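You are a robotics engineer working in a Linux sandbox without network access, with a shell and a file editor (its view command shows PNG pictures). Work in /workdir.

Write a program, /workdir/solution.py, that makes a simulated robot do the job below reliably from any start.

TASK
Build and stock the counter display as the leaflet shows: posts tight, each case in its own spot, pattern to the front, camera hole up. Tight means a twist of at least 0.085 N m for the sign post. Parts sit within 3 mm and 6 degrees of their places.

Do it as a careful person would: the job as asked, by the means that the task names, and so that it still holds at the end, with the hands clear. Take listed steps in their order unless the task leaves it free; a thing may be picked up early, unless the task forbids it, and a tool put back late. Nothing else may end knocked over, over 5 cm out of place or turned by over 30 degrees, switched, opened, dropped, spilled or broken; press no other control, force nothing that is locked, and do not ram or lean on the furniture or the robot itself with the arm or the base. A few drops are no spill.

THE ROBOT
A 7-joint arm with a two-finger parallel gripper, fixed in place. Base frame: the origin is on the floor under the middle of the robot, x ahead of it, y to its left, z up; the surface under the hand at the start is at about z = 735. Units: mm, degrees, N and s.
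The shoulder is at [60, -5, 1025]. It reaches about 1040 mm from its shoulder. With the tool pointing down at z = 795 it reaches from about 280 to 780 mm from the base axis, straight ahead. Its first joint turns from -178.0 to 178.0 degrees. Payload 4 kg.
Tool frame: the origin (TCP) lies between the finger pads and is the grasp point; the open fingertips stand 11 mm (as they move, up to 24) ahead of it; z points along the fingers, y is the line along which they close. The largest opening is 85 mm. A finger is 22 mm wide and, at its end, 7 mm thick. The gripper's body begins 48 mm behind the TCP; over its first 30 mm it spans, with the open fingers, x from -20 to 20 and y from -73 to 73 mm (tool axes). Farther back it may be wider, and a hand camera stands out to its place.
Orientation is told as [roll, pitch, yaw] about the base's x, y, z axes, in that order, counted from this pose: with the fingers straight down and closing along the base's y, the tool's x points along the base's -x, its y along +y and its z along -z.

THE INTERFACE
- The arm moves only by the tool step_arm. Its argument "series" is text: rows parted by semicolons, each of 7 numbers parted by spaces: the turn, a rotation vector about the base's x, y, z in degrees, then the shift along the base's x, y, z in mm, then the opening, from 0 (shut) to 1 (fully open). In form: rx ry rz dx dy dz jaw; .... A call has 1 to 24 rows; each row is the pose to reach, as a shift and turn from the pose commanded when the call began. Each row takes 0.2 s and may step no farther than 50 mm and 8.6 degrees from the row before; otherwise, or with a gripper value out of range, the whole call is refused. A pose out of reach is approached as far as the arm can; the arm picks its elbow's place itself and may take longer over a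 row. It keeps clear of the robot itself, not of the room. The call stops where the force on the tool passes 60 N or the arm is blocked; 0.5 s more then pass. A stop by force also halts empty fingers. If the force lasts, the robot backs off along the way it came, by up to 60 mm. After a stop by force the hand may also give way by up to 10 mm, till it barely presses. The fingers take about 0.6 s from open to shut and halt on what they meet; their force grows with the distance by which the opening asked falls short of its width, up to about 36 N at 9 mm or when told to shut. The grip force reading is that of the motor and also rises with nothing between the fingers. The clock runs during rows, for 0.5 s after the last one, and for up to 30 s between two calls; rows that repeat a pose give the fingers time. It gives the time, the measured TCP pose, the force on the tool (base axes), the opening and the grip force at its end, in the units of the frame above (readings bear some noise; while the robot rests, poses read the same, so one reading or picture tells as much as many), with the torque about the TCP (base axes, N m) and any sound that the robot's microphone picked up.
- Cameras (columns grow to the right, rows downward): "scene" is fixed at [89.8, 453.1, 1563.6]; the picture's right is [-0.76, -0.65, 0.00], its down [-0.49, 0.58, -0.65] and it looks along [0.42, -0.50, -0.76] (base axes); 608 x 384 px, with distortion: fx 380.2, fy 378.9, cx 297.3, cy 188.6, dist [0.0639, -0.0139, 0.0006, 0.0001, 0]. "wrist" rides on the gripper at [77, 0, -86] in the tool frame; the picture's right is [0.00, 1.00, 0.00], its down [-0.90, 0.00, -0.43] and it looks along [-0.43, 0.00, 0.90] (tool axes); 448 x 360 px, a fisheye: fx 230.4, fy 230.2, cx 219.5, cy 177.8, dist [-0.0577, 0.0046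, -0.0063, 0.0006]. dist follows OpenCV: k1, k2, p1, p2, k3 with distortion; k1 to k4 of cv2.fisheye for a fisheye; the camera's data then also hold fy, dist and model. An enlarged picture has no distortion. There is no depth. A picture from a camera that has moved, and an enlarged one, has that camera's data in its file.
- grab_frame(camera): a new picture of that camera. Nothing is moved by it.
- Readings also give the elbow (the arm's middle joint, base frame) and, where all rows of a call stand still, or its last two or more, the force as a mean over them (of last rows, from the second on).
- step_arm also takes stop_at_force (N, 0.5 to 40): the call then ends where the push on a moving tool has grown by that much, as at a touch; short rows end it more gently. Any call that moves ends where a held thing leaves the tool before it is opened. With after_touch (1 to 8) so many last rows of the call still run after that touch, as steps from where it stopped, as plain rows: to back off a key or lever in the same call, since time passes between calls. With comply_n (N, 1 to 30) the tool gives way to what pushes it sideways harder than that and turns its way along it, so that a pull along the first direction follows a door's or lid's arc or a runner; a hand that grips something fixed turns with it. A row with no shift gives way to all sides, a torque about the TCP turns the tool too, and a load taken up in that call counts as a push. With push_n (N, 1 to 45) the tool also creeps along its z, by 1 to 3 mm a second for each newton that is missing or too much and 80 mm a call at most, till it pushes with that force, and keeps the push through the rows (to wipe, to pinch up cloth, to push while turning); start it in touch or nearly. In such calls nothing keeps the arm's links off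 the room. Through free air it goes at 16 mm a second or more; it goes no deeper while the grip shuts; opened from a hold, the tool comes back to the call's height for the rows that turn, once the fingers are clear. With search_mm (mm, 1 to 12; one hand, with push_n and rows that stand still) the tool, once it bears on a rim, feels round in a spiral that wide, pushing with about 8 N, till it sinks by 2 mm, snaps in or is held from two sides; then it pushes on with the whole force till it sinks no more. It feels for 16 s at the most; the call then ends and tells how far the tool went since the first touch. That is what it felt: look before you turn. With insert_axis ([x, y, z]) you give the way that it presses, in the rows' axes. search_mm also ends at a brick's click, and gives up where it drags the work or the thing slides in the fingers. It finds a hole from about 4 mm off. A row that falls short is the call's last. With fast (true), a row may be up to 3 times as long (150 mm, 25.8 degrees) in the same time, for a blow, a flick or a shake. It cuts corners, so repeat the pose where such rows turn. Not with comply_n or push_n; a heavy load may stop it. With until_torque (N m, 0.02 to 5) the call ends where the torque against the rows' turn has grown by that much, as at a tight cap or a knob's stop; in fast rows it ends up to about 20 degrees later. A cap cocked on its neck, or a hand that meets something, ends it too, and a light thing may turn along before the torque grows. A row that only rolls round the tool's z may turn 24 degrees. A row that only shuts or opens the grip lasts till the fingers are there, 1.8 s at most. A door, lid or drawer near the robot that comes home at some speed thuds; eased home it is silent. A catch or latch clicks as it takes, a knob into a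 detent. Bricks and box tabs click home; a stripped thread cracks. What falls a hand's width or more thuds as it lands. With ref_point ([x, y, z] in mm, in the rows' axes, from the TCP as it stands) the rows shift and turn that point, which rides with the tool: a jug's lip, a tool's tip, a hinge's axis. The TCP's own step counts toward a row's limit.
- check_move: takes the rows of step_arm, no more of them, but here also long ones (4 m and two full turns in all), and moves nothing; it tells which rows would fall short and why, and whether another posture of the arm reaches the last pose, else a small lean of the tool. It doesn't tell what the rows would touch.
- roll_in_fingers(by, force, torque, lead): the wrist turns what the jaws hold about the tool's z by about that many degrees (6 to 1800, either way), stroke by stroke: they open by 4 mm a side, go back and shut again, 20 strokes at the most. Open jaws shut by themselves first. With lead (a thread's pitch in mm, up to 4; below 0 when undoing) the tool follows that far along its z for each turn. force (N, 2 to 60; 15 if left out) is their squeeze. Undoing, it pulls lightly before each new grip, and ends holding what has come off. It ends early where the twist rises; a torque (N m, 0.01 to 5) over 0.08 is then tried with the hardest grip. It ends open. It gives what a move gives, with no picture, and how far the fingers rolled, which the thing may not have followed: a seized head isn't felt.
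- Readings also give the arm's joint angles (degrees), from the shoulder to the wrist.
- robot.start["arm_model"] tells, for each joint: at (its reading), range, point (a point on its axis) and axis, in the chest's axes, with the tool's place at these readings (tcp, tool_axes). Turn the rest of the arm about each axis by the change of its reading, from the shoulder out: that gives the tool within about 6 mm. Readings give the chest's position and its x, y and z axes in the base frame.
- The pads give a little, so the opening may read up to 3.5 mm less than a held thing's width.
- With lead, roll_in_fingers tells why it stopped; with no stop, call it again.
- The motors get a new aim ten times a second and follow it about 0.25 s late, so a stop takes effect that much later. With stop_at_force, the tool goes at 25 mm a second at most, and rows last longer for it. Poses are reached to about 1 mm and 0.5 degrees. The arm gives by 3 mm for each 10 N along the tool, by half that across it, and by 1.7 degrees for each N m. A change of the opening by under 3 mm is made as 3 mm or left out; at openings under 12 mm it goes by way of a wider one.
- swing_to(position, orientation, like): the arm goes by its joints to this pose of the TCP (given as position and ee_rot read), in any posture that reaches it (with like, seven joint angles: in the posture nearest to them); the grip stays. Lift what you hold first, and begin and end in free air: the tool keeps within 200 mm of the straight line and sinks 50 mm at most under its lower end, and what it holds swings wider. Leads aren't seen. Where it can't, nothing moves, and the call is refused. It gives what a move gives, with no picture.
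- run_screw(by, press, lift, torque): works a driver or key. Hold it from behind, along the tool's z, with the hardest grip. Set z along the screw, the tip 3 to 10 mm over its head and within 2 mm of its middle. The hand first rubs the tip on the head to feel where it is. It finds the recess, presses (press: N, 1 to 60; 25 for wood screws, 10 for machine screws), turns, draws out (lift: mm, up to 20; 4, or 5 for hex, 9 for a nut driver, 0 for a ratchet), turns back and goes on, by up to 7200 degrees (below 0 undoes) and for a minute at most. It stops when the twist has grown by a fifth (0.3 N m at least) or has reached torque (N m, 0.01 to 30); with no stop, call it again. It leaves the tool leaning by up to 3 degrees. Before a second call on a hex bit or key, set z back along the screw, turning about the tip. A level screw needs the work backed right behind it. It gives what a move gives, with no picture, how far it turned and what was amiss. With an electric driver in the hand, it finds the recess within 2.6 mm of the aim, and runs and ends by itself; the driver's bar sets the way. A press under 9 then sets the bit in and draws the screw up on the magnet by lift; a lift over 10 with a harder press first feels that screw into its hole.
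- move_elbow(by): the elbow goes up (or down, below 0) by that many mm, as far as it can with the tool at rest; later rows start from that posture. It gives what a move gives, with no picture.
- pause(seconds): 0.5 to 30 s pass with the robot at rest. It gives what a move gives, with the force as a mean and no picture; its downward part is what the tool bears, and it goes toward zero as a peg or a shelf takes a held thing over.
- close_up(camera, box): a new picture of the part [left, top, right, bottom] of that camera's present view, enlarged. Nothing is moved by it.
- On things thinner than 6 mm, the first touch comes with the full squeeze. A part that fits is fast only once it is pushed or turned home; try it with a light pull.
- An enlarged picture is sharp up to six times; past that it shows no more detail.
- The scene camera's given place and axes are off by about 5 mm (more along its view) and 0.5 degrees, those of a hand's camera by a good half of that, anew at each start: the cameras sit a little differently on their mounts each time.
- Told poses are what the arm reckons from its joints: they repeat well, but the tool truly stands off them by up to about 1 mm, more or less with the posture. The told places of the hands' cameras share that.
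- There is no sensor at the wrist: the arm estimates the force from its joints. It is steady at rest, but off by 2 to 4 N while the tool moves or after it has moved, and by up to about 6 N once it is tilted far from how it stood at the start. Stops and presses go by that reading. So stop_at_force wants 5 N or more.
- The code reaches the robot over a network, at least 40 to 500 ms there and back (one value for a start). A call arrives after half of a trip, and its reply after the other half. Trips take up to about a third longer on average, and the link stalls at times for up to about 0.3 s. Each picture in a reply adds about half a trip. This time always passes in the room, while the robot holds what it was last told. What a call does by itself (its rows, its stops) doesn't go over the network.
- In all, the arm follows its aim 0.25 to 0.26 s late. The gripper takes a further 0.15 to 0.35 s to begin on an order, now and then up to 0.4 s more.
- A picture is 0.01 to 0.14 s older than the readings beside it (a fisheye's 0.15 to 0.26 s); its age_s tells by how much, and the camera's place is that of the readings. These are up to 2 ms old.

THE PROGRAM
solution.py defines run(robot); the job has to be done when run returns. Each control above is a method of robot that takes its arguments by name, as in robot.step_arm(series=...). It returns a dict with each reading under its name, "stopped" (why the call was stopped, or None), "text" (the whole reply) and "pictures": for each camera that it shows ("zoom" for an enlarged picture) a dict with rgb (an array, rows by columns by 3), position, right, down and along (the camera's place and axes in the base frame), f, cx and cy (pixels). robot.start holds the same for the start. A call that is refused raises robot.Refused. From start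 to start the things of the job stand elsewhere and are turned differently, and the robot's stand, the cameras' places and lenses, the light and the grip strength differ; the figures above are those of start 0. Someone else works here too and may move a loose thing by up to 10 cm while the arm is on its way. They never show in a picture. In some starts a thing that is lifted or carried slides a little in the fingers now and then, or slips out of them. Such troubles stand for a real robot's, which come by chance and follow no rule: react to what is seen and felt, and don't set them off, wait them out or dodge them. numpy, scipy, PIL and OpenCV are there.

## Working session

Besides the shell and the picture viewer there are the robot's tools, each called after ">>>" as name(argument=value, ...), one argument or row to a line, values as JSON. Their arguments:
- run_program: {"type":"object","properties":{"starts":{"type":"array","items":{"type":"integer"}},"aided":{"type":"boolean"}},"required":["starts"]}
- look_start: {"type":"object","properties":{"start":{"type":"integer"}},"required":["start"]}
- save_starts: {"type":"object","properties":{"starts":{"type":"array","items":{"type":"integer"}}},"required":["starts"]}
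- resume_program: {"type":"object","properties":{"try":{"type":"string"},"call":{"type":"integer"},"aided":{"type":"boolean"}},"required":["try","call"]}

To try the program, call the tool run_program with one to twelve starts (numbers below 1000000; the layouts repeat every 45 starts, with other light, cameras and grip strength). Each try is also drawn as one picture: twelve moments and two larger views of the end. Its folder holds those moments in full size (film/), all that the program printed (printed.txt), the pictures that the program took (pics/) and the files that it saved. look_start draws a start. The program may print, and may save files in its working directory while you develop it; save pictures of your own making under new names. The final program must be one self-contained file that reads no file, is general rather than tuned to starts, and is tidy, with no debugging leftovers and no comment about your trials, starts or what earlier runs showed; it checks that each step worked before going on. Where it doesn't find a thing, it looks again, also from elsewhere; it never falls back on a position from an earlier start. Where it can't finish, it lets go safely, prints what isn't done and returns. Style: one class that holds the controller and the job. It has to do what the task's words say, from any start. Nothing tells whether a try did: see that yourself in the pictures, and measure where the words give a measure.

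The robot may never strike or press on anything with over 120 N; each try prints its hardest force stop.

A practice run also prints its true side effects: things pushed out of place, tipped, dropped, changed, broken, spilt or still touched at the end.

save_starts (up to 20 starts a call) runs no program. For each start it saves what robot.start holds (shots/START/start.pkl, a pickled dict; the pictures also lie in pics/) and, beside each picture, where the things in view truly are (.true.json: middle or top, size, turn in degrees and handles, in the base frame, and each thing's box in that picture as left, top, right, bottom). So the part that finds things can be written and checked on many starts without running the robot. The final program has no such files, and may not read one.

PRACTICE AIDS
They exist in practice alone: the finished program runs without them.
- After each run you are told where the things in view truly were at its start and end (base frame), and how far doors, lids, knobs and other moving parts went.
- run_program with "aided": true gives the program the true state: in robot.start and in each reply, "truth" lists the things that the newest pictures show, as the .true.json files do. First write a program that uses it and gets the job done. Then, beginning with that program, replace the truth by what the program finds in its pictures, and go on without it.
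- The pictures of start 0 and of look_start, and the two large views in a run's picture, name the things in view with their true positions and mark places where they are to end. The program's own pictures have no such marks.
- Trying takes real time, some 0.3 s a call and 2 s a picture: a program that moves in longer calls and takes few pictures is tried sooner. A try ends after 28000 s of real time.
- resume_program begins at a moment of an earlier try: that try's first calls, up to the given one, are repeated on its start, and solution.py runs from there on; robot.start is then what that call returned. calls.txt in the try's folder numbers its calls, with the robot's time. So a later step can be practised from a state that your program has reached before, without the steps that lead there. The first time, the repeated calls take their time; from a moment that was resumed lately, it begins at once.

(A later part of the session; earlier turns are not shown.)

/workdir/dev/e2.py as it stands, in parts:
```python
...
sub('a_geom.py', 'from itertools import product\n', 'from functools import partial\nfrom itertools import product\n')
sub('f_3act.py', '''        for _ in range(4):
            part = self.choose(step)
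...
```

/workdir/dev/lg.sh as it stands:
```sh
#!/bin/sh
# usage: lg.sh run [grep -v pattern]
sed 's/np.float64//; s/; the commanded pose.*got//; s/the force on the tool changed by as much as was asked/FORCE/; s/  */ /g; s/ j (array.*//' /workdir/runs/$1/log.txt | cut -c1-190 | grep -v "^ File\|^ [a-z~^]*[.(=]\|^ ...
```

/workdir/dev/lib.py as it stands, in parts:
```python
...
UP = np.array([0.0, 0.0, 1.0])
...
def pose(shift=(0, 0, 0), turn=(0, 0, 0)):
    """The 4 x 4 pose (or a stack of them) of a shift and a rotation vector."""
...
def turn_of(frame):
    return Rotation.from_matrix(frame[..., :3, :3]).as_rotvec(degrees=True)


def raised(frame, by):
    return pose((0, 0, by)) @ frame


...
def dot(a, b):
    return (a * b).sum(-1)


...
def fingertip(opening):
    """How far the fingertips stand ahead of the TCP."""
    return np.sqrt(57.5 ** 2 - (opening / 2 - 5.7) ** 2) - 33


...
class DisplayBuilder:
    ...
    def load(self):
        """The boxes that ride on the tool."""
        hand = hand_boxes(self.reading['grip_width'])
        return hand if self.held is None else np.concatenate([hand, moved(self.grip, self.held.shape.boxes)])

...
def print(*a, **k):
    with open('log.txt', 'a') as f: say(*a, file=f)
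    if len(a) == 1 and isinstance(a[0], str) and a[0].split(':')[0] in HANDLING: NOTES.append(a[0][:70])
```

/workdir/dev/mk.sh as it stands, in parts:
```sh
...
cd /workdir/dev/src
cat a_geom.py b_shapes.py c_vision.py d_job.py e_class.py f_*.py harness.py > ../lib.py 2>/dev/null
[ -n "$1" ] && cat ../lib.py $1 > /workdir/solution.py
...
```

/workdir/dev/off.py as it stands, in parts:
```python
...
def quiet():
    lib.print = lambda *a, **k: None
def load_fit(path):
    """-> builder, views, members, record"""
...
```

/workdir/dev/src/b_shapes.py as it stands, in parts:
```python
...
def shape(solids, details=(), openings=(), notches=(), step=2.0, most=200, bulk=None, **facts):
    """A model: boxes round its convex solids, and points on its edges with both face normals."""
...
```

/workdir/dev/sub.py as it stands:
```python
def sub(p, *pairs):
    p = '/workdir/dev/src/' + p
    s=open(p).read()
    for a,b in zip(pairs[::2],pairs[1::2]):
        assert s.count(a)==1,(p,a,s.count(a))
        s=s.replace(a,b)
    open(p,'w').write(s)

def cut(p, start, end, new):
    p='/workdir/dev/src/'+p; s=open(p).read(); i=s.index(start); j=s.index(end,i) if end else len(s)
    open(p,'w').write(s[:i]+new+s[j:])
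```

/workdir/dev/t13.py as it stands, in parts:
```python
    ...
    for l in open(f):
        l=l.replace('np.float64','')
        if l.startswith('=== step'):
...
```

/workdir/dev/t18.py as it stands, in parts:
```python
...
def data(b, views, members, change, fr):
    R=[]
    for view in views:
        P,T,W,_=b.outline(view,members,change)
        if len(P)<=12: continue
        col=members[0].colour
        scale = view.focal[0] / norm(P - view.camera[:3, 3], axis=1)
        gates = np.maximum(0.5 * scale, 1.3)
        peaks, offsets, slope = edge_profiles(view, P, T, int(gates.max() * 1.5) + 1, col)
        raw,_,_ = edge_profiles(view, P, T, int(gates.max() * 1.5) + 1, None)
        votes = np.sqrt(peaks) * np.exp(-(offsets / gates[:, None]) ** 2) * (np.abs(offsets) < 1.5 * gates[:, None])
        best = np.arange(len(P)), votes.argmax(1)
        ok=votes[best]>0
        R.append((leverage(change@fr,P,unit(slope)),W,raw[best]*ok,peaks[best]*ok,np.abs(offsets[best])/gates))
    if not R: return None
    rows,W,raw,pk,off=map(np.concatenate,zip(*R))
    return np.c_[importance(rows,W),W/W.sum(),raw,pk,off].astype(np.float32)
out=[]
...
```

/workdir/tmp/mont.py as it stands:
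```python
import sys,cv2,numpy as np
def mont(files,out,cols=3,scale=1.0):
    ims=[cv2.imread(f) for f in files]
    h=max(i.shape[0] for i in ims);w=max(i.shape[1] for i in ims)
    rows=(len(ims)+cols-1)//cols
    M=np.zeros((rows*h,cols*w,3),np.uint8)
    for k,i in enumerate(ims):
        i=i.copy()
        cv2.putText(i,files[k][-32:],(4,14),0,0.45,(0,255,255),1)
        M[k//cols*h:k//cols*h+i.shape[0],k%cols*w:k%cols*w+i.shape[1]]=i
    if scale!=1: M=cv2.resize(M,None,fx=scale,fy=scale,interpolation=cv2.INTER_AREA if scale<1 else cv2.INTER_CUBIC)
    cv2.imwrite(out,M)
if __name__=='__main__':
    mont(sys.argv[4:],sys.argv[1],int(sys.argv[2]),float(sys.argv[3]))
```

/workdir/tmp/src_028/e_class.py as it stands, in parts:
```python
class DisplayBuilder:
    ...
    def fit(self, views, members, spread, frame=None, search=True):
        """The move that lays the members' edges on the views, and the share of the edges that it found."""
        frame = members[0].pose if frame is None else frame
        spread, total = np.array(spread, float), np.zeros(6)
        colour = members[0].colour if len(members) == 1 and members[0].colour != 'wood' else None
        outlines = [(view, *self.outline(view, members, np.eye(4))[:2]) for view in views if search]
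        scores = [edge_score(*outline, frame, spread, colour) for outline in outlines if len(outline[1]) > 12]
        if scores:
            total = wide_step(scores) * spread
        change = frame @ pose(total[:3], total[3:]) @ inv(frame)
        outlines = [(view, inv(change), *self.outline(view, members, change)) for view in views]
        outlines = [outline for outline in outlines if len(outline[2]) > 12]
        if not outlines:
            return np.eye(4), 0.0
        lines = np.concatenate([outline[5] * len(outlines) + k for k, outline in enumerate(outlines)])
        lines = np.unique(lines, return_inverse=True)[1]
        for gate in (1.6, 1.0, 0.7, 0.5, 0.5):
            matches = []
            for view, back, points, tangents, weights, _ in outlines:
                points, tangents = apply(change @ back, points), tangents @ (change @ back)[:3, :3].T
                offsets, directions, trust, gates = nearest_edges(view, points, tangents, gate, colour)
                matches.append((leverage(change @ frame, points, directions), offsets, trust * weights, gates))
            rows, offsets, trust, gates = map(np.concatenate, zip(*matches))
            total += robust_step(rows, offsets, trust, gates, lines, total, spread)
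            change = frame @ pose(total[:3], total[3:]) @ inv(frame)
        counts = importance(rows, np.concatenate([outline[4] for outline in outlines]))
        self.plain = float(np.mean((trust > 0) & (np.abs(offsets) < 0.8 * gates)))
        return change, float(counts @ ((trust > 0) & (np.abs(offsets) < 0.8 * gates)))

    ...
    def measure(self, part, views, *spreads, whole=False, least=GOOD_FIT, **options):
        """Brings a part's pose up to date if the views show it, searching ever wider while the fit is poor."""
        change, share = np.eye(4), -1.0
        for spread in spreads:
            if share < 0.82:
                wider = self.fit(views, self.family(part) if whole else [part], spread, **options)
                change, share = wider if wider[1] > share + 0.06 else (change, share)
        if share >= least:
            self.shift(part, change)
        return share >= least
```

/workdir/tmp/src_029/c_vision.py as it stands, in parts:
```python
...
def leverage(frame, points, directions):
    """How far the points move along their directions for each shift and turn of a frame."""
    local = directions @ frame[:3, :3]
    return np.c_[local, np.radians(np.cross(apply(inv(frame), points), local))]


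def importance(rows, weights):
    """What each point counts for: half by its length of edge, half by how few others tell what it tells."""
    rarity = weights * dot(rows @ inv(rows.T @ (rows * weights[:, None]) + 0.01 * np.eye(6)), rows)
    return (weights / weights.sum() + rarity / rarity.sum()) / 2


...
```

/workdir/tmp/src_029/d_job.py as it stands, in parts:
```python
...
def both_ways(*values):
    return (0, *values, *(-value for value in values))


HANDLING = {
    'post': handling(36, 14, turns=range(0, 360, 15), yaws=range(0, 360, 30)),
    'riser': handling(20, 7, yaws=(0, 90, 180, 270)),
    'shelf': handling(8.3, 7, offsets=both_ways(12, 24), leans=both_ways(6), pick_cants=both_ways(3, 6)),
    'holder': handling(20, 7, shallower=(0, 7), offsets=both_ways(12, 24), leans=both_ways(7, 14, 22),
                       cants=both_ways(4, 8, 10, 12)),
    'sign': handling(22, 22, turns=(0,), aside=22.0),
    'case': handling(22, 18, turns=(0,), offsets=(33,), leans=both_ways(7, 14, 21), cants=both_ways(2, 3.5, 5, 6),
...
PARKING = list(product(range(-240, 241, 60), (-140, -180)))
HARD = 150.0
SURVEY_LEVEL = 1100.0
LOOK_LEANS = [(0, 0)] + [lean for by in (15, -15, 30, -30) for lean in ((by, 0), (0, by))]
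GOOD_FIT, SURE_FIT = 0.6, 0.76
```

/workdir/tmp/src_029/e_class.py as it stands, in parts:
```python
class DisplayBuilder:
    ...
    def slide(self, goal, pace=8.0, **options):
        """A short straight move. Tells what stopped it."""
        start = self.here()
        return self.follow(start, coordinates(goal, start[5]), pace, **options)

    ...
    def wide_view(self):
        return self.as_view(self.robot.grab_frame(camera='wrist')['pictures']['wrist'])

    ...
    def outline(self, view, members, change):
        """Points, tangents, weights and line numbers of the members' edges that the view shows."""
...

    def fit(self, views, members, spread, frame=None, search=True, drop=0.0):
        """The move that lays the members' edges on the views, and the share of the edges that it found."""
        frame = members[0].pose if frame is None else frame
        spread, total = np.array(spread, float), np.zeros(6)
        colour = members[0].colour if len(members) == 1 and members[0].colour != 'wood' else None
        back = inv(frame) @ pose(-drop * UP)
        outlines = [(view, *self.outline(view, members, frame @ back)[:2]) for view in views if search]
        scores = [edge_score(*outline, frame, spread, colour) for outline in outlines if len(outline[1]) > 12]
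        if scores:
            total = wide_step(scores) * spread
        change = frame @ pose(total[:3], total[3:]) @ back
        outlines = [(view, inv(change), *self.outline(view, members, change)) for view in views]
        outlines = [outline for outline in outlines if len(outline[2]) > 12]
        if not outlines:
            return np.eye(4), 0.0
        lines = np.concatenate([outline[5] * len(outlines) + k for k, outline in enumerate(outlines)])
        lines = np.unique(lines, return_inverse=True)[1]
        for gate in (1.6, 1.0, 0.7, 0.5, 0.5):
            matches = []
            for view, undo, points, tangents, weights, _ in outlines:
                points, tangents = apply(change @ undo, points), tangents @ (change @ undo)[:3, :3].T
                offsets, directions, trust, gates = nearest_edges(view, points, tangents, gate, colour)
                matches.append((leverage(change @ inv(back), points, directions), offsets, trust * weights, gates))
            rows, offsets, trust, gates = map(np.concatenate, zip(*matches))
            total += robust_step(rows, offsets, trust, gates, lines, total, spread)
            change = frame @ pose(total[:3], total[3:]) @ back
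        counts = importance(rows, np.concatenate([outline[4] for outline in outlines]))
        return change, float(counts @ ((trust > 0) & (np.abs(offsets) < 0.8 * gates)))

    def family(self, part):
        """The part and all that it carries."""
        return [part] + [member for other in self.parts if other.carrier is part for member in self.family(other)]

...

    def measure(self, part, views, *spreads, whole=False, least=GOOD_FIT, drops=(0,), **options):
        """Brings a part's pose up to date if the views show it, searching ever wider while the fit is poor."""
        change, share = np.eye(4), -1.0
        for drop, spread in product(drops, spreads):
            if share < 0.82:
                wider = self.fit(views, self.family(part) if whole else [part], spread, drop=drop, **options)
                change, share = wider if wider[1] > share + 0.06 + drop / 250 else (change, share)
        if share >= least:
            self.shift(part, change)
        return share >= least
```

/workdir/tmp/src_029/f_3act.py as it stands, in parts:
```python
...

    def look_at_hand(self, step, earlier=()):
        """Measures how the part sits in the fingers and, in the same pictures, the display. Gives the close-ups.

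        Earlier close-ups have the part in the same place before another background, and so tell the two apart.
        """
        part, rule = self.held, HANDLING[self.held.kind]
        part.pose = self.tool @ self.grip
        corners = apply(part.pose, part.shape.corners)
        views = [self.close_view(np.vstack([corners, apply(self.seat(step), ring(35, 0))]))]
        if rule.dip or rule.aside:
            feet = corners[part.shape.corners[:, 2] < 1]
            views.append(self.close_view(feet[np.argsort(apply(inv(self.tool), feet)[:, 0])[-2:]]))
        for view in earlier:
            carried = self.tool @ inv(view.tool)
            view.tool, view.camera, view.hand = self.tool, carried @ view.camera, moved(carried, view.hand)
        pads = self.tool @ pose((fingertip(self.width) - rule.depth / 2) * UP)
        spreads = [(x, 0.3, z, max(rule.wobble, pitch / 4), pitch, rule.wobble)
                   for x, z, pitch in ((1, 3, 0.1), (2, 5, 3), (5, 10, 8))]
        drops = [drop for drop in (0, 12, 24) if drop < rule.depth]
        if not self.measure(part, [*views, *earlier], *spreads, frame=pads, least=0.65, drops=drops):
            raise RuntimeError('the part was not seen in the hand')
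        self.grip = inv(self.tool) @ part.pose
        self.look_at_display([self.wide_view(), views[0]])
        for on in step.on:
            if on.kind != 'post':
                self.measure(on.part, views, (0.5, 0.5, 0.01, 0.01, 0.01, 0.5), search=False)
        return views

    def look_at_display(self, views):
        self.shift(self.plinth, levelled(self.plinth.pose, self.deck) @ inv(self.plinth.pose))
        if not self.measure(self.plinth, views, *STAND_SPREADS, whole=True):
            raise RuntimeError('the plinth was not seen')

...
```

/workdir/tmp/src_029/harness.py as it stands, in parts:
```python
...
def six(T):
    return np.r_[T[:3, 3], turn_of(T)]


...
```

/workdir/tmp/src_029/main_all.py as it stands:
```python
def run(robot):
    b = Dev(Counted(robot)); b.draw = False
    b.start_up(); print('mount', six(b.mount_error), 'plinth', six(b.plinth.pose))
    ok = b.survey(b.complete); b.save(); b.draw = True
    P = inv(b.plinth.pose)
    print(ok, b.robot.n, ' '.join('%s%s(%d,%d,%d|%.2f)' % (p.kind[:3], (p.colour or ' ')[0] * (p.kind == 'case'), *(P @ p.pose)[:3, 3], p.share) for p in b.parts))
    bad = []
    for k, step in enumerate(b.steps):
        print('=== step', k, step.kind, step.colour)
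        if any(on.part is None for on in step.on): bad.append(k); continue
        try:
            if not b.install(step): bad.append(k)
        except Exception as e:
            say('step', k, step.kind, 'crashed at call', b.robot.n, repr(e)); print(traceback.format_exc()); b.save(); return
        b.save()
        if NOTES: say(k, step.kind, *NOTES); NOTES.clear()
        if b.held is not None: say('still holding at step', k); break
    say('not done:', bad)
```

```bash
cd /workdir/dev; cat > t19.py <<'E'
import pickle,numpy as np,collections
D=pickle.load(open('../tmp/d1.pkl','rb'))+pickle.load(open('../tmp/d2.pkl','rb'))
M={'old':lambda c,w,r,p,o:c@((r>0)&(o<.8)),
 'raw3':lambda c,w,r,p,o:c@((r>3)&(o<.8)),
 'raw4':lambda c,w,r,p,o:c@((r>4)&(o<.8)),
 'soft3':lambda c,w,r,p,o:c@(r/(r+3)*(o<.8)),
 'clip6':lambda c,w,r,p,o:c@(np.minimum(r/6,1)*(o<.8)),
 'clip10':lambda c,w,r,p,o:c@(np.minimum(r/10,1)*(o<.8)),
 'pclip3':lambda c,w,r,p,o:c@(np.minimum(p/3,1)*(o<.8)),
 'pclip6':lambda c,w,r,p,o:c@(np.minimum(p/6,1)*(o<.8)),
 'pclip10':lambda c,w,r,p,o:c@(np.minimum(p/10,1)*(o<.8)),
 'psoft':lambda c,w,r,p,o:c@(p/(p+3)*(o<.8)),
 'pclip6o':lambda c,w,r,p,o:c@(np.minimum(p/6,1)*np.exp(-o**2)),
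 'mix':lambda c,w,r,p,o:c@(np.minimum(np.sqrt(p*r)/6,1)*(o<.8)),
}
for kinds in (('case',),('holder',),('card','riser','sign','post','shelf')):
  print(kinds)
  for name,m in M.items():
    R,W,G=[],[],[]
    for run,f,key,L in D:
        if key[0] not in kinds: continue
        right=[m(*d.T) for dev,sh,d in L if dev<2.5]; wrong=[m(*d.T) for dev,sh,d in L if dev>5]
        if right and wrong: R.append(max(right)); W.append(max(wrong)); G.append(R[-1]-W[-1])
    print('%8s n %d right'%(name,len(R)),np.percentile(R,[0,10,50]).round(2),'wrong',np.percentile(W,[50,90,100]).round(2),'gap',np.percentile(G,[0,5,20,50]).round(2))
E
python t19.py
```

```text
('case',)
     old n 75 right [0.75 0.81 0.86] wrong [0.71 0.79 0.84] gap [-0.02  0.06  0.09  0.15]
    raw3 n 75 right [0.73 0.81 0.86] wrong [0.7  0.76 0.83] gap [-0.02  0.07  0.1   0.17]
    raw4 n 75 right [0.73 0.8  0.86] wrong [0.69 0.75 0.82] gap [-0.01  0.07  0.1   0.17]
   soft3 n 75 right [0.65 0.7  0.75] wrong [0.61 0.67 0.74] gap [0.   0.06 0.08 0.14]
   clip6 n 75 right [0.73 0.8  0.86] wrong [0.69 0.76 0.82] gap [-0.01  0.06  0.1   0.16]
  clip10 n 75 right [0.71 0.79 0.84] wrong [0.67 0.75 0.8 ] gap [0.   0.07 0.1  0.17]
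  pclip3 n 75 right [0.52 0.62 0.78] wrong [0.61 0.7  0.81] gap [-0.07 -0.01  0.08  0.14]
  pclip6 n 75 right [0.42 0.55 0.74] wrong [0.57 0.66 0.77] gap [-0.11 -0.05  0.07  0.14]
 pclip10 n 75 right [0.36 0.5  0.72] wrong [0.54 0.63 0.75] gap [-0.13 -0.06  0.07  0.14]
   psoft n 75 right [0.41 0.5  0.67] wrong [0.51 0.59 0.7 ] gap [-0.06 -0.02  0.07  0.13]
 pclip6o n 75 right [0.42 0.52 0.69] wrong [0.55 0.63 0.69] gap [-0.1  -0.04  0.07  0.13]
     mix n 75 right [0.66 0.74 0.82] wrong [0.65 0.72 0.81] gap [-0.01  0.03  0.09  0.16]
('holder',)
     old n 11 right [0.93 0.95 0.96] wrong [0.61 0.81 0.84] gap [0.16 0.16 0.19 0.38]
    raw3 n 11 right [0.91 0.93 0.95] wrong [0.57 0.79 0.82] gap [0.17 0.17 0.21 0.4 ]
    raw4 n 11 right [0.88 0.91 0.93] wrong [0.55 0.76 0.81] gap [0.16 0.17 0.21 0.4 ]
   soft3 n 11 right [0.74 0.74 0.78] wrong [0.45 0.65 0.73] gap [0.14 0.14 0.17 0.34]
   clip6 n 11 right [0.9  0.92 0.94] wrong [0.56 0.78 0.82] gap [0.16 0.17 0.2  0.4 ]
  clip10 n 11 right [0.82 0.86 0.89] wrong [0.5  0.73 0.81] gap [0.15 0.16 0.2  0.4 ]
  pclip3 n 11 right [0.92 0.95 0.96] wrong [0.58 0.81 0.83] gap [0.16 0.16 0.19 0.4 ]
  pclip6 n 11 right [0.9  0.92 0.94] wrong [0.56 0.78 0.82] gap [0.16 0.17 0.2  0.4 ]
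 pclip10 n 11 right [0.83 0.86 0.89] wrong [0.5  0.73 0.81] gap [0.15 0.16 0.2  0.4 ]
   psoft n 11 right [0.74 0.74 0.78] wrong [0.45 0.65 0.73] gap [0.14 0.14 0.17 0.34]
 pclip6o n 11 right [0.8  0.85 0.88] wrong [0.5  0.71 0.76] gap [0.15 0.16 0.18 0.33]
     mix n 11 right [0.9  0.92 0.94] wrong [0.56 0.78 0.82] gap [0.16 0.17 0.2  0.4 ]
('card', 'riser', 'sign', 'post', 'shelf')
     old n 42 right [0.74 0.83 0.92] wrong [0.72 0.91 0.95] gap [-0.03 -0.01  0.02  0.18]
    raw3 n 42 right [0.73 0.83 0.92] wrong [0.69 0.9  0.94] gap [-0.03 -0.01  0.03  0.21]
    raw4 n 42 right [0.71 0.81 0.91] wrong [0.65 0.9  0.94] gap [-0.03 -0.03  0.03  0.24]
   soft3 n 42 right [0.59 0.67 0.79] wrong [0.58 0.77 0.82] gap [-0.03 -0.02  0.02  0.19]
   clip6 n 42 right [0.72 0.81 0.91] wrong [0.68 0.9  0.94] gap [-0.03 -0.02  0.03  0.22]
  clip10 n 42 right [0.65 0.77 0.88] wrong [0.64 0.87 0.91] gap [-0.03 -0.01  0.03  0.23]
  pclip3 n 42 right [0.74 0.81 0.92] wrong [0.72 0.91 0.94] gap [-0.03 -0.01  0.03  0.19]
  pclip6 n 42 right [0.72 0.77 0.9 ] wrong [0.67 0.9  0.94] gap [-0.04 -0.02  0.03  0.22]
 pclip10 n 42 right [0.65 0.73 0.86] wrong [0.63 0.87 0.91] gap [-0.03 -0.03  0.03  0.24]
   psoft n 42 right [0.59 0.65 0.78] wrong [0.58 0.77 0.82] gap [-0.03 -0.03  0.02  0.19]
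 pclip6o n 42 right [0.68 0.74 0.85] wrong [0.63 0.84 0.86] gap [-0.02 -0.01  0.04  0.21]
     mix n 42 right [0.72 0.81 0.91] wrong [0.67 0.9  0.94] gap [-0.03 -0.02  0.03  0.23]
```

```bash
cd /workdir/dev; sed -i 's/return np.c_\[importance(rows,W),W\/W.sum(),raw,pk,off\]/return np.c_[importance(rows,W),W,raw,pk,off,rows]/' t18.py
(OMP_NUM_THREADS=1 python t18.py ../tmp/d1.pkl 029_start15 029_start9 029_start2 029_start5 &) ; OMP_NUM_THREADS=1 python t18.py ../tmp/d2.pkl 029_start6 029_start7 029_start8 029_start11; sleep 5
cat > t19.py <<'E'
import pickle,numpy as np,collections
D=pickle.load(open('../tmp/d1.pkl','rb'))+pickle.load(open('../tmp/d2.pkl','rb'))
def rar(w,rows,cols):
    a=rows[:,cols].astype(float); r=w*((a@np.linalg.inv(a.T@(a*w[:,None])+0.01*np.eye(len(cols))))*a).sum(1); return r/r.sum()
def ok(d,k=0): return (d[:,2]>0)*(d[:,4]<.8)*(np.minimum(d[:,2]/k,1) if k else 1)
def sens(d,p=1):
    s=d[:,1]*np.abs(d[:,5:][:,[0,2]]**2).sum(1)**(p/2); return s/s.sum()
M={'old':lambda d:d[:,0]@ok(d),
 'rar6':lambda d:rar(d[:,1],d[:,5:],[0,1,2,3,4,5])@ok(d),
 'rar3':lambda d:rar(d[:,1],d[:,5:],[0,2,4])@ok(d),
 'rar3c6':lambda d:rar(d[:,1],d[:,5:],[0,2,4])@ok(d,6),
 'rar3c10':lambda d:rar(d[:,1],d[:,5:],[0,2,4])@ok(d,10),
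 'sens':lambda d:sens(d)@ok(d,6),
 'sens2':lambda d:sens(d,2)@ok(d,6),
 'half':lambda d:(d[:,0]+rar(d[:,1],d[:,5:],[0,2,4]))@ok(d,6)/2,
}
for kinds in (('case',),('holder',),('card',),('riser',),('sign',),('post',),('shelf',)):
  print(kinds)
  for name,m in M.items():
    if kinds!=('case',) and name not in('old','rar3c6'): continue
    R,W,G=[],[],[]
    for run,f,key,L in D:
        if key[0] not in kinds: continue
        right=[m(d) for dev,sh,d in L if dev<2.5]; wrong=[m(d) for dev,sh,d in L if dev>5]
        if right and wrong: R.append(max(right)); W.append(max(wrong)); G.append(R[-1]-W[-1])
    if R: print('%8s n %d right'%(name,len(R)),np.percentile(R,[0,10,50]).round(2),'wrong',np.percentile(W,[50,90,100]).round(2),'gap',np.percentile(G,[0,5,20,50]).round(2))
E
python t19.py
```

```text
('case',)
     old n 75 right [0.75 0.81 0.86] wrong [0.71 0.79 0.84] gap [-0.02  0.06  0.09  0.15]
    rar6 n 75 right [0.7  0.78 0.86] wrong [0.64 0.72 0.8 ] gap [-0.01  0.08  0.16  0.23]
    rar3 n 75 right [0.62 0.75 0.87] wrong [0.51 0.64 0.78] gap [-0.06  0.15  0.26  0.36]
  rar3c6 n 75 right [0.6  0.75 0.86] wrong [0.47 0.63 0.78] gap [-0.04  0.15  0.26  0.38]
 rar3c10 n 75 right [0.59 0.71 0.82] wrong [0.44 0.61 0.74] gap [-0.02  0.16  0.26  0.37]
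    sens n 75 right [0.73 0.8  0.87] wrong [0.56 0.69 0.83] gap [-0.04  0.12  0.21  0.29]
   sens2 n 75 right [0.66 0.76 0.87] wrong [0.46 0.64 0.83] gap [-0.05  0.16  0.27  0.41]
    half n 75 right [0.67 0.78 0.86] wrong [0.58 0.67 0.79] gap [-0.03  0.11  0.19  0.28]
('holder',)
     old n 11 right [0.93 0.95 0.96] wrong [0.61 0.81 0.84] gap [0.16 0.16 0.19 0.38]
  rar3c6 n 11 right [0.97 0.97 0.98] wrong [0.46 0.81 0.84] gap [0.15 0.16 0.23 0.51]
('card',)
('riser',)
     old n 8 right [0.96 0.96 0.97] wrong [0.8  0.82 0.85] gap [0.12 0.13 0.16 0.17]
  rar3c6 n 8 right [0.94 0.95 0.96] wrong [0.65 0.68 0.73] gap [0.22 0.24 0.29 0.31]
('sign',)
     old n 12 right [0.74 0.78 0.91] wrong [0.9  0.93 0.95] gap [-0.03 -0.02 -0.01  0.01]
  rar3c6 n 12 right [0.66 0.81 0.85] wrong [0.86 0.95 0.96] gap [-0.13 -0.1  -0.06  0.  ]
('post',)
     old n 9 right [0.9  0.91 0.93] wrong [0.65 0.7  0.71] gap [0.2  0.21 0.22 0.27]
  rar3c6 n 9 right [0.85 0.85 0.9 ] wrong [0.55 0.6  0.63] gap [0.25 0.25 0.29 0.34]
('shelf',)
     old n 13 right [0.76 0.82 0.86] wrong [0.65 0.72 0.74] gap [0.1  0.12 0.14 0.2 ]
  rar3c6 n 13 right [0.72 0.78 0.84] wrong [0.57 0.68 0.7 ] gap [0.14 0.15 0.17 0.22]
```

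```bash
cd /workdir/dev; python - <<'E'
from sub import *
sub('c_vision.py',
'''def importance(rows, weights):
    """What each point counts for: half by its length of edge, half by how few others tell what it tells."""
    rarity = weights * dot(rows @ inv(rows.T @ (rows * weights[:, None]) + 0.01 * np.eye(6)), rows)
    return (weights / weights.sum() + rarity / rarity.sum()) / 2
''',
'''def rarity(rows, weights):
    """What each point counts for by how few others tell what it tells."""
    rare = weights * dot(rows @ inv(rows.T @ (rows * weights[:, None]) + 0.01 * np.eye(rows.shape[1])), rows)
    return rare / rare.sum()


def importance(rows, weights):
    """What each point counts for: half by its length of edge, half by its rarity."""
    return (weights / weights.sum() + rarity(rows, weights)) / 2
''')
sub('e_class.py',
'''    def fit(self, views, members, spread, frame=None, search=True, drop=0.0):
        """The move that lays the members' edges on the views, and the share of the edges that it found."""
        frame = members[0].pose if frame is None else frame
''','''    def fit(self, views, members, spread, pads=None, search=True):
        """The move that lays the members' edges on the views, and the share of the edges that it found.

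        A held part moves about the pads, and its edges count by what they tell of a slide between them.
        """
        frame = members[0].pose if pads is None else pads
''',
'''        back = inv(frame) @ pose(-drop * UP)
        outlines = [(view, *self.outline(view, members, frame @ back)[:2]) for view in views if search]
''','''        back = inv(frame)
        outlines = [(view, *self.outline(view, members, np.eye(4))[:2]) for view in views if search]
''',
"leverage(change @ inv(back), points","leverage(change @ frame, points",
'''        counts = importance(rows, np.concatenate([outline[4] for outline in outlines]))
''','''        weights = np.concatenate([outline[4] for outline in outlines])
        counts = importance(rows, weights) if pads is None else rarity(rows[:, ::2], weights)
''',
"whole=False, least=GOOD_FIT, drops=(0,), **options):","whole=False, least=GOOD_FIT, search=True):",
'''        for drop, spread in product(drops, spreads):
            if share < 0.82:
                wider = self.fit(views, self.family(part) if whole else [part], spread, drop=drop, **options)
                change, share = wider if wider[1] > share + 0.06 + drop / 250 else (change, share)
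''','''        for spread in spreads:
            if share < CLEAR_FIT:
                wider = self.fit(views, self.family(part) if whole else [part], spread, search=search)
                change, share = wider if wider[1] > share + 0.06 else (change, share)
''')
sub('d_job.py',"GOOD_FIT, SURE_FIT = 0.6, 0.76","GOOD_FIT, SURE_FIT, CLEAR_FIT = 0.6, 0.76, 0.82",
"HARD = 150.0\n","""# How far a held part may have slid down and swung, the likeliest first.
SLIDES = sorted(product(range(0, 29, 7), both_ways(3, 6, 10, 15)), key=lambda slide: slide[0] + 2 * abs(slide[1]))
HARD = 150.0
""",
"yaws=range(0, 360, 30))","yaws=range(0, 360, 30), leans=both_ways(6, 12, 18))",
"yaws=(0, 90, 180, 270)),","yaws=(0, 90, 180, 270), leans=both_ways(10, 20)),",
"turns=(0,), aside=22.0)","turns=(0,), leans=both_ways(8, 16), aside=22.0)")
cut('f_3act.py',"        pads = self.tool @ pose((fingertip","        self.look_at_display([self.wide_view(), views[0]])","        self.find_grip([*views, *earlier])\n")
sub('f_3act.py',"    def look_at_hand(self, step, earlier=()):",'''    def find_grip(self, views):
        """Finds how the part sits in the fingers. The farther it seems to have slid, the better it has to fit."""
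        part, rule = self.held, HANDLING[self.held.kind]
        known, pads = part.pose, self.tool @ pose((fingertip(self.width) - rule.depth / 2) * UP)
        tries = [(0, 0, (1, 0.3, 3, rule.wobble, 0.1, rule.wobble))]
        tries += [(*slide, (2, 0.3, 3.5, max(rule.wobble, 1), 1.7, rule.wobble)) for slide in SLIDES if slide[0] < rule.depth]
        best, best_share, bar = known, 0.0, 0.0
        for number, (drop, swing, spread) in enumerate(tries):
            part.pose = raised(pads @ pose(turn=(0, swing, 0)) @ inv(pads) @ known, -drop)
            change, share = self.fit(views, [part], spread, pads)
            slid = inv(pads) @ change @ part.pose @ inv(known) @ pads
            merit = share - 0.06 * (number > 0) - 0.005 * (norm(slid[:3, 3]) + norm(turn_of(slid)))
            if merit > bar:
                best, best_share, bar = change @ part.pose, share, merit
            if bar > 0.72:
                break
        part.pose = best if best_share >= GOOD_FIT else known
        if best_share < GOOD_FIT:
            raise RuntimeError('the part was not seen in the hand')
        self.grip = inv(self.tool) @ part.pose

    def look_at_hand(self, step, earlier=()):''')
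sub('harness.py',"def fit(self, views, members, spread, frame=None, search=True, drop=0.0):\n        f = members[0].pose if frame is None else frame\n        change, share = super().fit(views, members, spread, frame, search, drop)\n",
"def fit(self, views, members, spread, pads=None, search=True):\n        f = members[0].pose if pads is None else pads\n        change, share = super().fit(views, members, spread, pads, search)\n        if pads is not None and spread[0] > 1: return change, share\n")
E
./mk.sh main_all.py
cat > t20.py <<'E'
from off import *
import time
quiet()
class B(DisplayBuilder):
    tool=None
    def fit(self,*a,**k):
        r=super().fit(*a,**k); self.log.append(r[1]); return r
W={'post':14,'riser':46,'shelf':46,'holder':24,'sign':5,'case':11.4,'card':60}
n=0
for run in sys.argv[1:]:
  fs=sorted(glob.glob(f'/workdir/runs/{run}/fits/*.pkl'),key=lambda f:int(os.path.basename(f).split('_')[1]))
  groups={}
  for f in fs:
    d=pickle.load(open(f,'rb'))
    if d['held']: groups.setdefault(os.path.basename(f).split('_')[0],[]).append((f,d))
  for call,g in groups.items():
    if run=='029_start9' and int(call)>760: break
    b,views,members,d=load_fit(g[0][0]); b.__class__=B; b.log=[]
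    b.tool=views[0].tool; b.held=members[0]; kind=b.held.kind
    fr=d['frame']; rule=HANDLING[kind]
    b.width=min((5,11.4,14,18,24,46,60),key=lambda w:abs(fingertip(w)-rule.depth/2-(inv(b.tool)@fr)[2,3]))
    p0=b.held.pose.copy(); t=time.time()
    try: b.find_grip(views); msg=''
    except RuntimeError: msg='FAIL'
    new=six(inv(fr)@b.held.pose@inv(p0)@fr)
    old=max((x for _,x in g),key=lambda x:x['share'])
    o=six(inv(fr)@old['change']@fr); n+=1
    if msg or norm(new[::2])>3.5 or norm(o[::2])>3.5 or max(b.log)<0.7: print(run,call,kind,msg,'first %.2f max %.2f n %d'%(b.log[0],max(b.log),len(b.log)),new[::2].round(1),'| old %.2f %.2f'%(g[0][1]['share'],old['share']),o[::2].round(1),'%.1fs'%(time.time()-t))
print(n)
E
export OMP_NUM_THREADS=1; (python t20.py 029_start15 029_start9 029_start2 029_start5 028_start1 > ../tmp/o1.txt 2>&1 &) ; time python t20.py 029_start6 029_start7 029_start8 029_start11 028_start3 028_start4; sleep 30; cat ../tmp/o1.txt
```

```text
029_start7 447 case  first 0.44 max 0.81 n 3 [-0.1  1.6  4.9] | old 0.69 0.95 [-0.2  1.6  4.9] 0.2s
255
029_start15 551 case  first 0.86 max 0.86 n 1 [-0.2  0.4 -0. ] | old 0.79 0.86 [ 1.5 11.5  6.2] 0.1s
029_start15 555 case  first 0.51 max 0.79 n 37 [-4.8 -4.  -5.4] | old 0.63 0.88 [ -1.8 -10.4  -5.6] 2.2s
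029_start9 456 sign  first 0.75 max 0.75 n 1 [0.3 4.8 0. ] | old 0.76 0.84 [ 0.1  0.4 -0.2] 0.2s
029_start9 594 case  first 0.83 max 0.83 n 1 [-0.8  2.  -0. ] | old 0.71 0.73 [-3.8  3.5  1.1] 0.1s
029_start9 674 case FAIL first 0.54 max 0.55 n 37 [-0. -0.  0.] | old 0.67 0.68 [ 0.4 -0.2 -0.1] 3.7s
029_start9 683 case  first 0.55 max 0.82 n 7 [-0.1  0.1 -5.5] | old 0.52 0.80 [-0.7  0.7 -5.3] 0.4s
029_start9 700 case  first 0.48 max 0.69 n 37 [ 0.4  0.4 -1.2] | old 0.81 0.86 [ 0.3 -0.1 -1. ] 2.1s
029_start9 728 case  first 0.57 max 0.67 n 37 [ 2.5 -0.6 -0.9] | old 0.72 0.73 [-0.   0.4 -0. ] 4.0s
029_start9 736 case  first 0.62 max 0.69 n 37 [0.1 0.3 0. ] | old 0.85 0.85 [0.1 0.3 0. ] 2.1s
029_start9 740 case  first 0.65 max 0.66 n 37 [-0.2  0.   0. ] | old 0.86 0.86 [-0.2  0.1 -0. ] 4.1s
029_start9 752 case  first 0.64 max 0.69 n 37 [ 0.2 -0.3 -0. ] | old 0.81 0.82 [ 0.  -0.3  0. ] 3.9s
029_start2 099 riser  first 0.99 max 0.99 n 1 [ 0.3  4.8 -0. ] | old 0.97 0.97 [ 0.3  4.8 -0. ] 0.1s
029_start2 493 case  first 0.37 max 0.85 n 3 [-0.3  1.3  2.8] | old 0.60 0.67 [-0.8 10.  -3.5] 0.2s
029_start2 497 case  first 0.38 max 0.65 n 37 [-3.6 -6.3  7.5] | old 0.48 0.54 [ -5.   16.5 -15. ] 2.2s
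029_start2 501 case  first 0.46 max 0.70 n 37 [-3.9 -6.1  7.6] | old 0.57 0.63 [-0.3 -1.5  0.7] 2.2s
029_start2 505 case  first 0.43 max 0.66 n 37 [-3.1 -7.3  7.3] | old 0.53 0.53 [ 0.5 14.7  0. ] 2.3s
029_start2 509 case  first 0.43 max 0.70 n 37 [-5.5  0.5  7.4] | old 0.54 0.62 [ -7.2  19.7 -14.7] 2.2s
029_start5 080 post FAIL first 0.34 max 0.61 n 46 [0. 0. 0.] | old 0.28 0.66 [ 3.4 25.   0.4] 1.6s
029_start5 083 post  first 0.50 max 0.83 n 6 [-0.1  1.   7.5] | old 0.61 0.92 [-2.8  5.   8.1] 0.2s
028_start1 045 post  first 0.55 max 0.87 n 46 [-2.1 25.  -7. ] | old 0.50 0.57 [ 9.4  8.5 -2. ] 1.6s
028_start1 048 post  first 0.53 max 0.89 n 46 [-2.  25.1 -6.9] | old 0.44 0.48 [ 3.3 14.6 -0.8] 1.5s
028_start1 051 post  first 0.53 max 0.98 n 17 [-2.5 25.6 -6.9] | old 0.44 0.48 [ 8.  11.5 -0.7] 0.6s
028_start1 054 post  first 0.39 max 0.84 n 46 [-1.5 23.8 -7. ] | old 0.38 0.48 [ 7.6 11.1 -2. ] 1.6s
166
real	1m2.661s
user	1m0.666s
sys	0m1.404s
```

```bash
cd /workdir; cat > dev/t21.py <<'E'
import re,glob,sys,collections,numpy as np
S=collections.defaultdict(list)
for f in sorted(sum([glob.glob('/workdir/runs/%s_*/log.txt'%a) for a in sys.argv[1:]],[])):
    held=False
    for l in open(f):
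        l=l.replace('np.float64','')
        if l.startswith('=== step'): kind=l.split()[3]; held=False
        if 'lined up' in l: held=True
        if 'sank' in l and held: S[kind].append(float(l.split()[2]))
        if 'let go' in l: held=False
for k,v in S.items():
    print(k,len(v),' '.join('%g:%d'%x for x in sorted(collections.Counter(np.round(np.array(v)*2)/2+0).items())))
E
python dev/t21.py 029 028 027; grep -h "inspected" runs/029_*/log.txt | sed 's/np.float64//; s/  */ /g; s/.*inspected//; s/\[.*on plinth//' | awk '$1=="case"||$1=="card"||$1=="sign"' | tr -d '[]' | awk '{printf "%s %.1f %.1f %.1f %.1f %.1f %.1f; ", $1,$2,$3,$4,$5,$6,$7} NR%4==0{print ""}' | head -30
```

```text
sign -0.6 70.4 236.0 0.8 -0.0 -0.0; case -98.0 29.9 78.3 0.1 0.0 0.1; case -0.2 27.6 78.0 3.7 -0.0 -0.1; case 1.8 25.4 77.9 -0.6 0.0 -0.1; 
case 98.8 26.2 78.1 0.1 -0.0 -0.3; case -99.2 -29.2 8.2 -0.0 0.0 0.3; case -0.9 -30.8 8.0 3.7 -0.0 0.0; case 1.1 -32.6 7.9 -0.4 0.0 -0.2; 
case 99.0 -30.3 8.2 0.3 -0.0 -0.6; card -76.2 -67.3 -9.9 -3.0 -0.0 -0.0; card 74.6 -67.5 -10.0 0.0 0.0 -0.0; sign 1.3 72.6 235.1 -0.0 0.0 -0.0; 
case -98.4 30.1 78.1 0.4 0.0 0.5; case -101.9 27.0 78.0 0.4 0.0 0.9; case -2.0 28.1 78.1 0.7 0.0 0.6; sign 0.2 72.2 235.1 -0.0 0.0 0.1; 
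case -99.2 28.0 78.0 -0.2 0.0 0.4; case -1.1 27.5 78.2 3.5 -0.0 0.0; case 0.6 26.9 78.0 -0.2 0.0 -0.2; case 99.4 26.9 78.0 -0.1 -0.0 0.3; 
case -99.2 -29.3 8.2 -0.1 0.0 -0.0; case -0.1 -30.5 8.0 3.6 -0.0 -0.5; case 1.3 -31.2 8.0 -0.2 0.0 -0.7; case 98.6 -30.0 8.1 0.1 -0.0 -0.6; 
card -75.4 -67.6 -10.0 3.5 -0.0 -0.0; card 74.2 -67.4 -10.0 0.6 -0.0 -0.2; case -102.0 27.4 78.1 -0.0 -0.0 -0.6; case -1.9 27.9 78.1 0.5 -0.0 0.3; 
case 97.6 27.3 78.1 0.2 -0.0 -0.6; case -99.6 -29.9 8.1 -0.1 0.0 -0.1; case -1.7 -28.6 8.1 4.2 -0.0 -0.1; case 0.5 -31.8 8.0 -0.4 0.0 -0.2; 
case 98.0 -29.9 8.2 0.1 -0.0 0.2; card -75.3 -67.2 -9.8 -2.2 -0.0 -0.1; card 74.4 -67.8 -10.1 2.6 -0.0 -0.3; sign 0.2 72.0 235.0 -0.0 0.0 -0.1; 
case -99.2 30.0 78.1 0.6 0.0 0.3; case -0.4 27.7 78.0 0.1 -0.0 -0.1; case 99.3 27.2 78.1 0.1 -0.0 0.1; case -99.3 -29.3 8.1 2.1 0.0 -0.2; 
case -0.6 -30.8 8.0 3.7 -0.0 0.4; case -0.3 -29.9 8.3 0.1 0.0 0.4; case 99.5 -30.2 8.0 0.4 -0.0 -0.5; card -75.7 -67.8 -10.0 3.3 -0.0 0.1; 
card 74.2 -67.8 -10.1 2.7 0.0 -0.3; sign 1.0 72.7 235.1 -0.0 -0.0 0.2; case -98.5 28.5 78.1 -0.2 0.0 0.3; case -0.9 27.5 78.1 3.4 -0.0 0.0; 
case 1.2 26.1 78.0 -0.5 -0.0 -0.2; case 99.1 27.6 78.0 -0.2 -0.0 -0.0; case -99.1 -28.9 8.1 -0.2 0.0 0.5; case -1.8 -28.9 8.5 4.0 -0.0 -0.1; 
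case 0.2 -32.4 8.0 0.6 0.0 -0.3; case 99.0 -29.8 8.1 0.3 -0.0 -0.9; card -75.8 -67.4 -10.0 2.1 -0.0 -0.0; card 74.2 -67.3 -10.0 0.0 -0.0 -0.1; 
sign 0.3 74.5 234.9 0.0 0.0 0.1; case -99.3 29.4 78.0 -0.4 0.0 0.2; case -1.0 27.3 78.0 2.8 0.0 0.0; case -1.0 26.8 78.0 1.0 0.0 0.1; 
case 98.7 27.6 78.0 -0.1 -0.0 -0.0; case -99.3 -29.3 8.2 -0.3 0.0 -0.1; Traceback (most recent call last):
  File "/workdir/dev/t21.py", line 9, in <module>
    if 'sank' in l and held: S[kind].append(float(l.split()[2]))
                               ^^^^
NameError: name 'kind' is not defined
```

```bash
cd /workdir; python dev/t21.py 029 028; cat runs/029_start5/printed.txt | head -20; ls runs/029_start5; ls -la runs/ | grep -v start | head
```

```text
post 21 3.5:2 4:10 4.5:7 5:1 13:1
riser 22 -0.5:1 0:9 0.5:9 1:3
shelf 11 0:3 0.5:5 2.5:1 3:1 3.5:1
holder 70 -0.5:3 0:22 0.5:33 1:5 1.5:2 4:1 5.5:2 6:1 7:1
sign 9 0:4 0.5:4 1.5:1
case 98 -1:1 -0.5:7 0:20 0.5:14 1:6 1.5:2 2.5:2 3:1 7:1 10:2 11:2 11.5:1 12:1 13:2 13.5:4 14:11 14.5:10 15:2 16.5:1 17:1 17.5:1 18:4 18.5:2
card 27 -0.5:1 0:4 0.5:7 1:3 3:1 6.5:2 7:7 7.5:2
1 post [81] slid [  3.2   2.1 -24.9  -6.4   0.4   0. ] [84] slid [-4.4  0.6 -4.4 -1.1  8.1  0. ] [96] caught 13
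11 sign sign: the tray was not seen
12 case [493] caught 11
not done: []
calls.txt
film
film.png
fits
log.txt
moves.txt
ov
pics
printed.txt
solution.py
st
total 224
drwxr-xr-x 56 agent agent 4096 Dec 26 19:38 .
drwxr-xr-x  8 agent agent 4096 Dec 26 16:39 ..
```

```bash
cd /workdir; dev/lg.sh 029_start15 | sed -n '446,475p'; dev/lg.sh 029_start5 | grep -B8 -A8 "tray was not seen" | head -40
```

```text
 [556] fit#312 holder 0.88 d=[ 0.27 -0.07 -0. -0. 0. -0.06] -> [ 454.22 -144.01 827.38 0. 0.01 -89.55]
 NOTE slid [-1.6 0.2 10.2 0.1 -5.6 -0.1]
case: there is no free route
case: there is no free route
case: there is no free route
case: there is no free route
 [414] fit#215 plinth+ 0.74 d=[-0.11 -0.07 0.85 0. -0. -0.03] -> [367.56 375.59 759.36 0. -0. -45.48]
 sank, left 0.9 F [-0.3, 1.7, 0.4]
 let go at [100.53 -29.65 3.82 -0.17 -18.35 178.89] F [-0.3, 1.7, 0.4]
 [424] fit#216 plinth+ 0.83 d=[-0.33 -0.33 1.03 -0.01 0. 0.01] -> [367.09 375.6 759.54 -0.01 0.01 -45.47]
 [425] fit#217 holder 0.94 d=[ 0.48 0.05 -0.03 -0. 0. 0.02] -> [416.49 282.68 759.52 -0.01 0.01 -45.45]
 inspected holder [ 0.48 0.05 -0.03 -0. 0. 0.02] on plinth [100.88 -29.95 -0.03 -0. 0. 0.02]
=== step 11 sign purple
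 [428] fit#218 tray+ 0.32 d=[-3.84 2.6 -0.18 -0. -0. -0.8 ] -> [582.57 178.18 756.04 0.03 -0.01 -46.02]
sign: the tray was not seen
 [434] fit#219 tray+ 0.34 d=[-7.59 5.53 0. 0. 0. -0.99] -> [582.01 182.9 756.23 0.03 -0.01 -46.21]
 [434] fit#220 tray+ 0.85 d=[-23.54 11.79 -0. -0. 0. 9.47] -> [575.22 198.64 756.22 0.03 -0.01 -35.74]
 [434] fit#221 tray+ 0.85 d=[-0. -0. -0. -0. 0. 0.01] -> [575.22 198.64 756.22 0.03 -0.01 -35.74]
 [434] fit#222 tray+ 0.85 d=[ 0. -0. -0. -0. 0. -0.] -> [575.22 198.64 756.22 0.03 -0.01 -35.74]
 [436] fit#223 tray+ 0.87 d=[ 0.2 -0. 0.37 -0. 0.01 -0.03] -> [575.38 198.52 756.58 0.03 0. -35.77]
 [437] fit#224 sign 0.86 d=[ 0.57 0.38 -0.09 -0.11 0.02 -0.02] -> [ 624.04 162.76 756.48 -0.02 0.16 -125.78]
 take sign purple hold [ 0. 0. 52.41 0. 0. 0. ] cost 0.2 tool [ 624.11 162.66 808.89 0.11 0.07 -125.78]
 sank, left 0.2 F [0.7, 0.4, 1.5]
```

```bash
cd /workdir; cat > dev/t22.py <<'E'
import re,glob,sys,collections,numpy as np
S=collections.defaultdict(list)
for f in sorted(sum([glob.glob('/workdir/runs/%s_*/log.txt'%a) for a in sys.argv[1:]],[])):
    k=-1
    for l in open(f):
        l=l.replace('np.float64','')
        if l.startswith('=== step'): k=int(l.split()[2])
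        m=re.search(r'fit#\d+ (\w+\+) ([\d.]+) d=\[(.*?)\]',l)
        if m and k>=0: S[m.group(1),k].append((float(m.group(2)),float(m.group(3).split()[2])))
for k,v in sorted(S.items()):
    v=np.array(v); print(k,len(v),np.percentile(v[:,0],[0,10,50]).round(2),np.percentile(v[:,1],[0,50,100]).round(1))
E
python dev/t22.py 029
```

```text
('plinth+', 0) 24 [0.8  0.83 0.88] [-0.6 -0.1  0.3]
('plinth+', 1) 22 [0.85 0.86 0.9 ] [-0.4  0.3  1. ]
('plinth+', 2) 24 [0.79 0.82 0.88] [-0.3  0.3  0.8]
('plinth+', 3) 24 [0.77 0.81 0.89] [-0.2  0.1  0.8]
('plinth+', 4) 24 [0.84 0.88 0.94] [-0.1  0.2  0.6]
('plinth+', 5) 26 [0.72 0.76 0.84] [-0.7  0.3  0.8]
('plinth+', 6) 24 [0.75 0.79 0.87] [-0.4  0.1  0.4]
('plinth+', 7) 24 [0.68 0.75 0.82] [-0.4  0.1  0.7]
('plinth+', 8) 24 [0.68 0.71 0.79] [-1. -0.  1.]
('plinth+', 9) 24 [0.7  0.71 0.75] [-0.4  0.3  1.1]
('plinth+', 10) 26 [0.66 0.7  0.78] [-0.3  0.4  1. ]
('plinth+', 11) 18 [0.77 0.82 0.86] [-0.2  0.1  1.2]
('plinth+', 12) 29 [0.76 0.8  0.85] [-0.4  0.2  1. ]
('plinth+', 13) 35 [0.63 0.73 0.84] [-1.9 -0.2  0.8]
('plinth+', 14) 23 [0.71 0.73 0.84] [-0.2  0.6  1.2]
('plinth+', 15) 18 [0.71 0.76 0.83] [-0.7 -0.1  0.8]
('plinth+', 16) 99 [0.6  0.63 0.67] [-0.1  0.2  1. ]
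('plinth+', 17) 15 [0.74 0.74 0.79] [-0.6  0.4  1.5]
('plinth+', 18) 15 [0.62 0.68 0.72] [-0.2  0.2  0.7]
('plinth+', 19) 15 [0.68 0.68 0.74] [-0.2  0.2  0.5]
('post+', 11) 6 [0.68 0.68 0.73] [-0. -0.  0.]
('rack+', 12) 8 [0.62 0.65 0.72] [0.2 0.8 1.5]
('rack+', 13) 8 [0.63 0.64 0.68] [-1.1 -0.8 -0.2]
('rack+', 14) 7 [0.64 0.64 0.69] [-0.1  0.5  0.9]
('rack+', 15) 6 [0.69 0.7  0.72] [-1.  -0.8 -0.4]
('rack+', 16) 14 [0.53 0.53 0.66] [-0.2  0.   0.5]
('rack+', 17) 7 [0.61 0.64 0.75] [0.2 0.5 0.7]
('tray+', 0) 8 [0.79 0.79 0.84] [-0.3 -0.1  0.1]
('tray+', 1) 6 [0.81 0.82 0.86] [-0.2  0.1  0.3]
('tray+', 11) 11 [0.32 0.34 0.87] [-0.2  0.1  0.6]
('tray+', 18) 5 [0.87 0.88 0.89] [-0.5 -0.5 -0.1]
('tray+', 19) 5 [0.92 0.93 0.95] [-0.3  0.   0.1]
```

```bash
cd /workdir; for r in 5 7 8 9 11; do grep -H "plinth+ 0.6[0-8]\|rack+ 0.[56][0-4]" runs/029_start$r/log.txt | sed 's/log.txt: *//; s/ d=.*//' | awk '{printf "%s %s %s %s; ", (NR==1?$1:substr($1,index($1,"["))),$2,$3,$4} NR==7{exit}'; echo; done
```

```text
runs/029_start5/[24] fit#26 rack+ 0.50; [24] fit#31 rack+ 0.52; [24] fit#37 rack+ 0.50; [27] fit#62 rack+ 0.61; [27] fit#63 rack+ 0.63; [669] fit#303 rack+ 0.61; 
runs/029_start7/[22] fit#38 rack+ 0.50; [25] fit#66 rack+ 0.64; [25] fit#67 rack+ 0.54; [574] fit#279 rack+ 0.53; [582] fit#281 rack+ 0.62; [585] fit#283 rack+ 0.53; [704] fit#336 plinth+ 0.68; 
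runs/029_start8/[23] fit#28 rack+ 0.50; [23] fit#29 rack+ 0.50; [23] fit#30 rack+ 0.52; [23] fit#33 rack+ 0.50; [23] fit#44 rack+ 0.53; [23] fit#46 rack+ 0.51; [395] fit#199 plinth+ 0.68; 
runs/029_start9/[25] fit#67 rack+ 0.62; [546] fit#290 plinth+ 0.64; [559] fit#293 plinth+ 0.63; [671] fit#341 plinth+ 0.67; [675] fit#349 plinth+ 0.64; [684] fit#357 plinth+ 0.68; [688] fit#360 plinth+ 0.65; 
runs/029_start11/[23] fit#33 rack+ 0.54; [23] fit#36 rack+ 0.51; [27] fit#59 rack+ 0.61; [316] fit#173 plinth+ 0.68; [471] fit#216 rack+ 0.62; [503] fit#227 rack+ 0.63; [550] fit#241 rack+ 0.64; 
```

```bash
cd /workdir; python tmp/mont.py tmp/m.png 2 0.68 runs/029_start7/ov/574_279_rack0.jpg runs/029_start7/ov/704_336_plinth0.jpg runs/029_start8/ov/395_199_plinth0.jpg runs/029_start9/ov/546_290_plinth0.jpg
```

```text
(no output)
```

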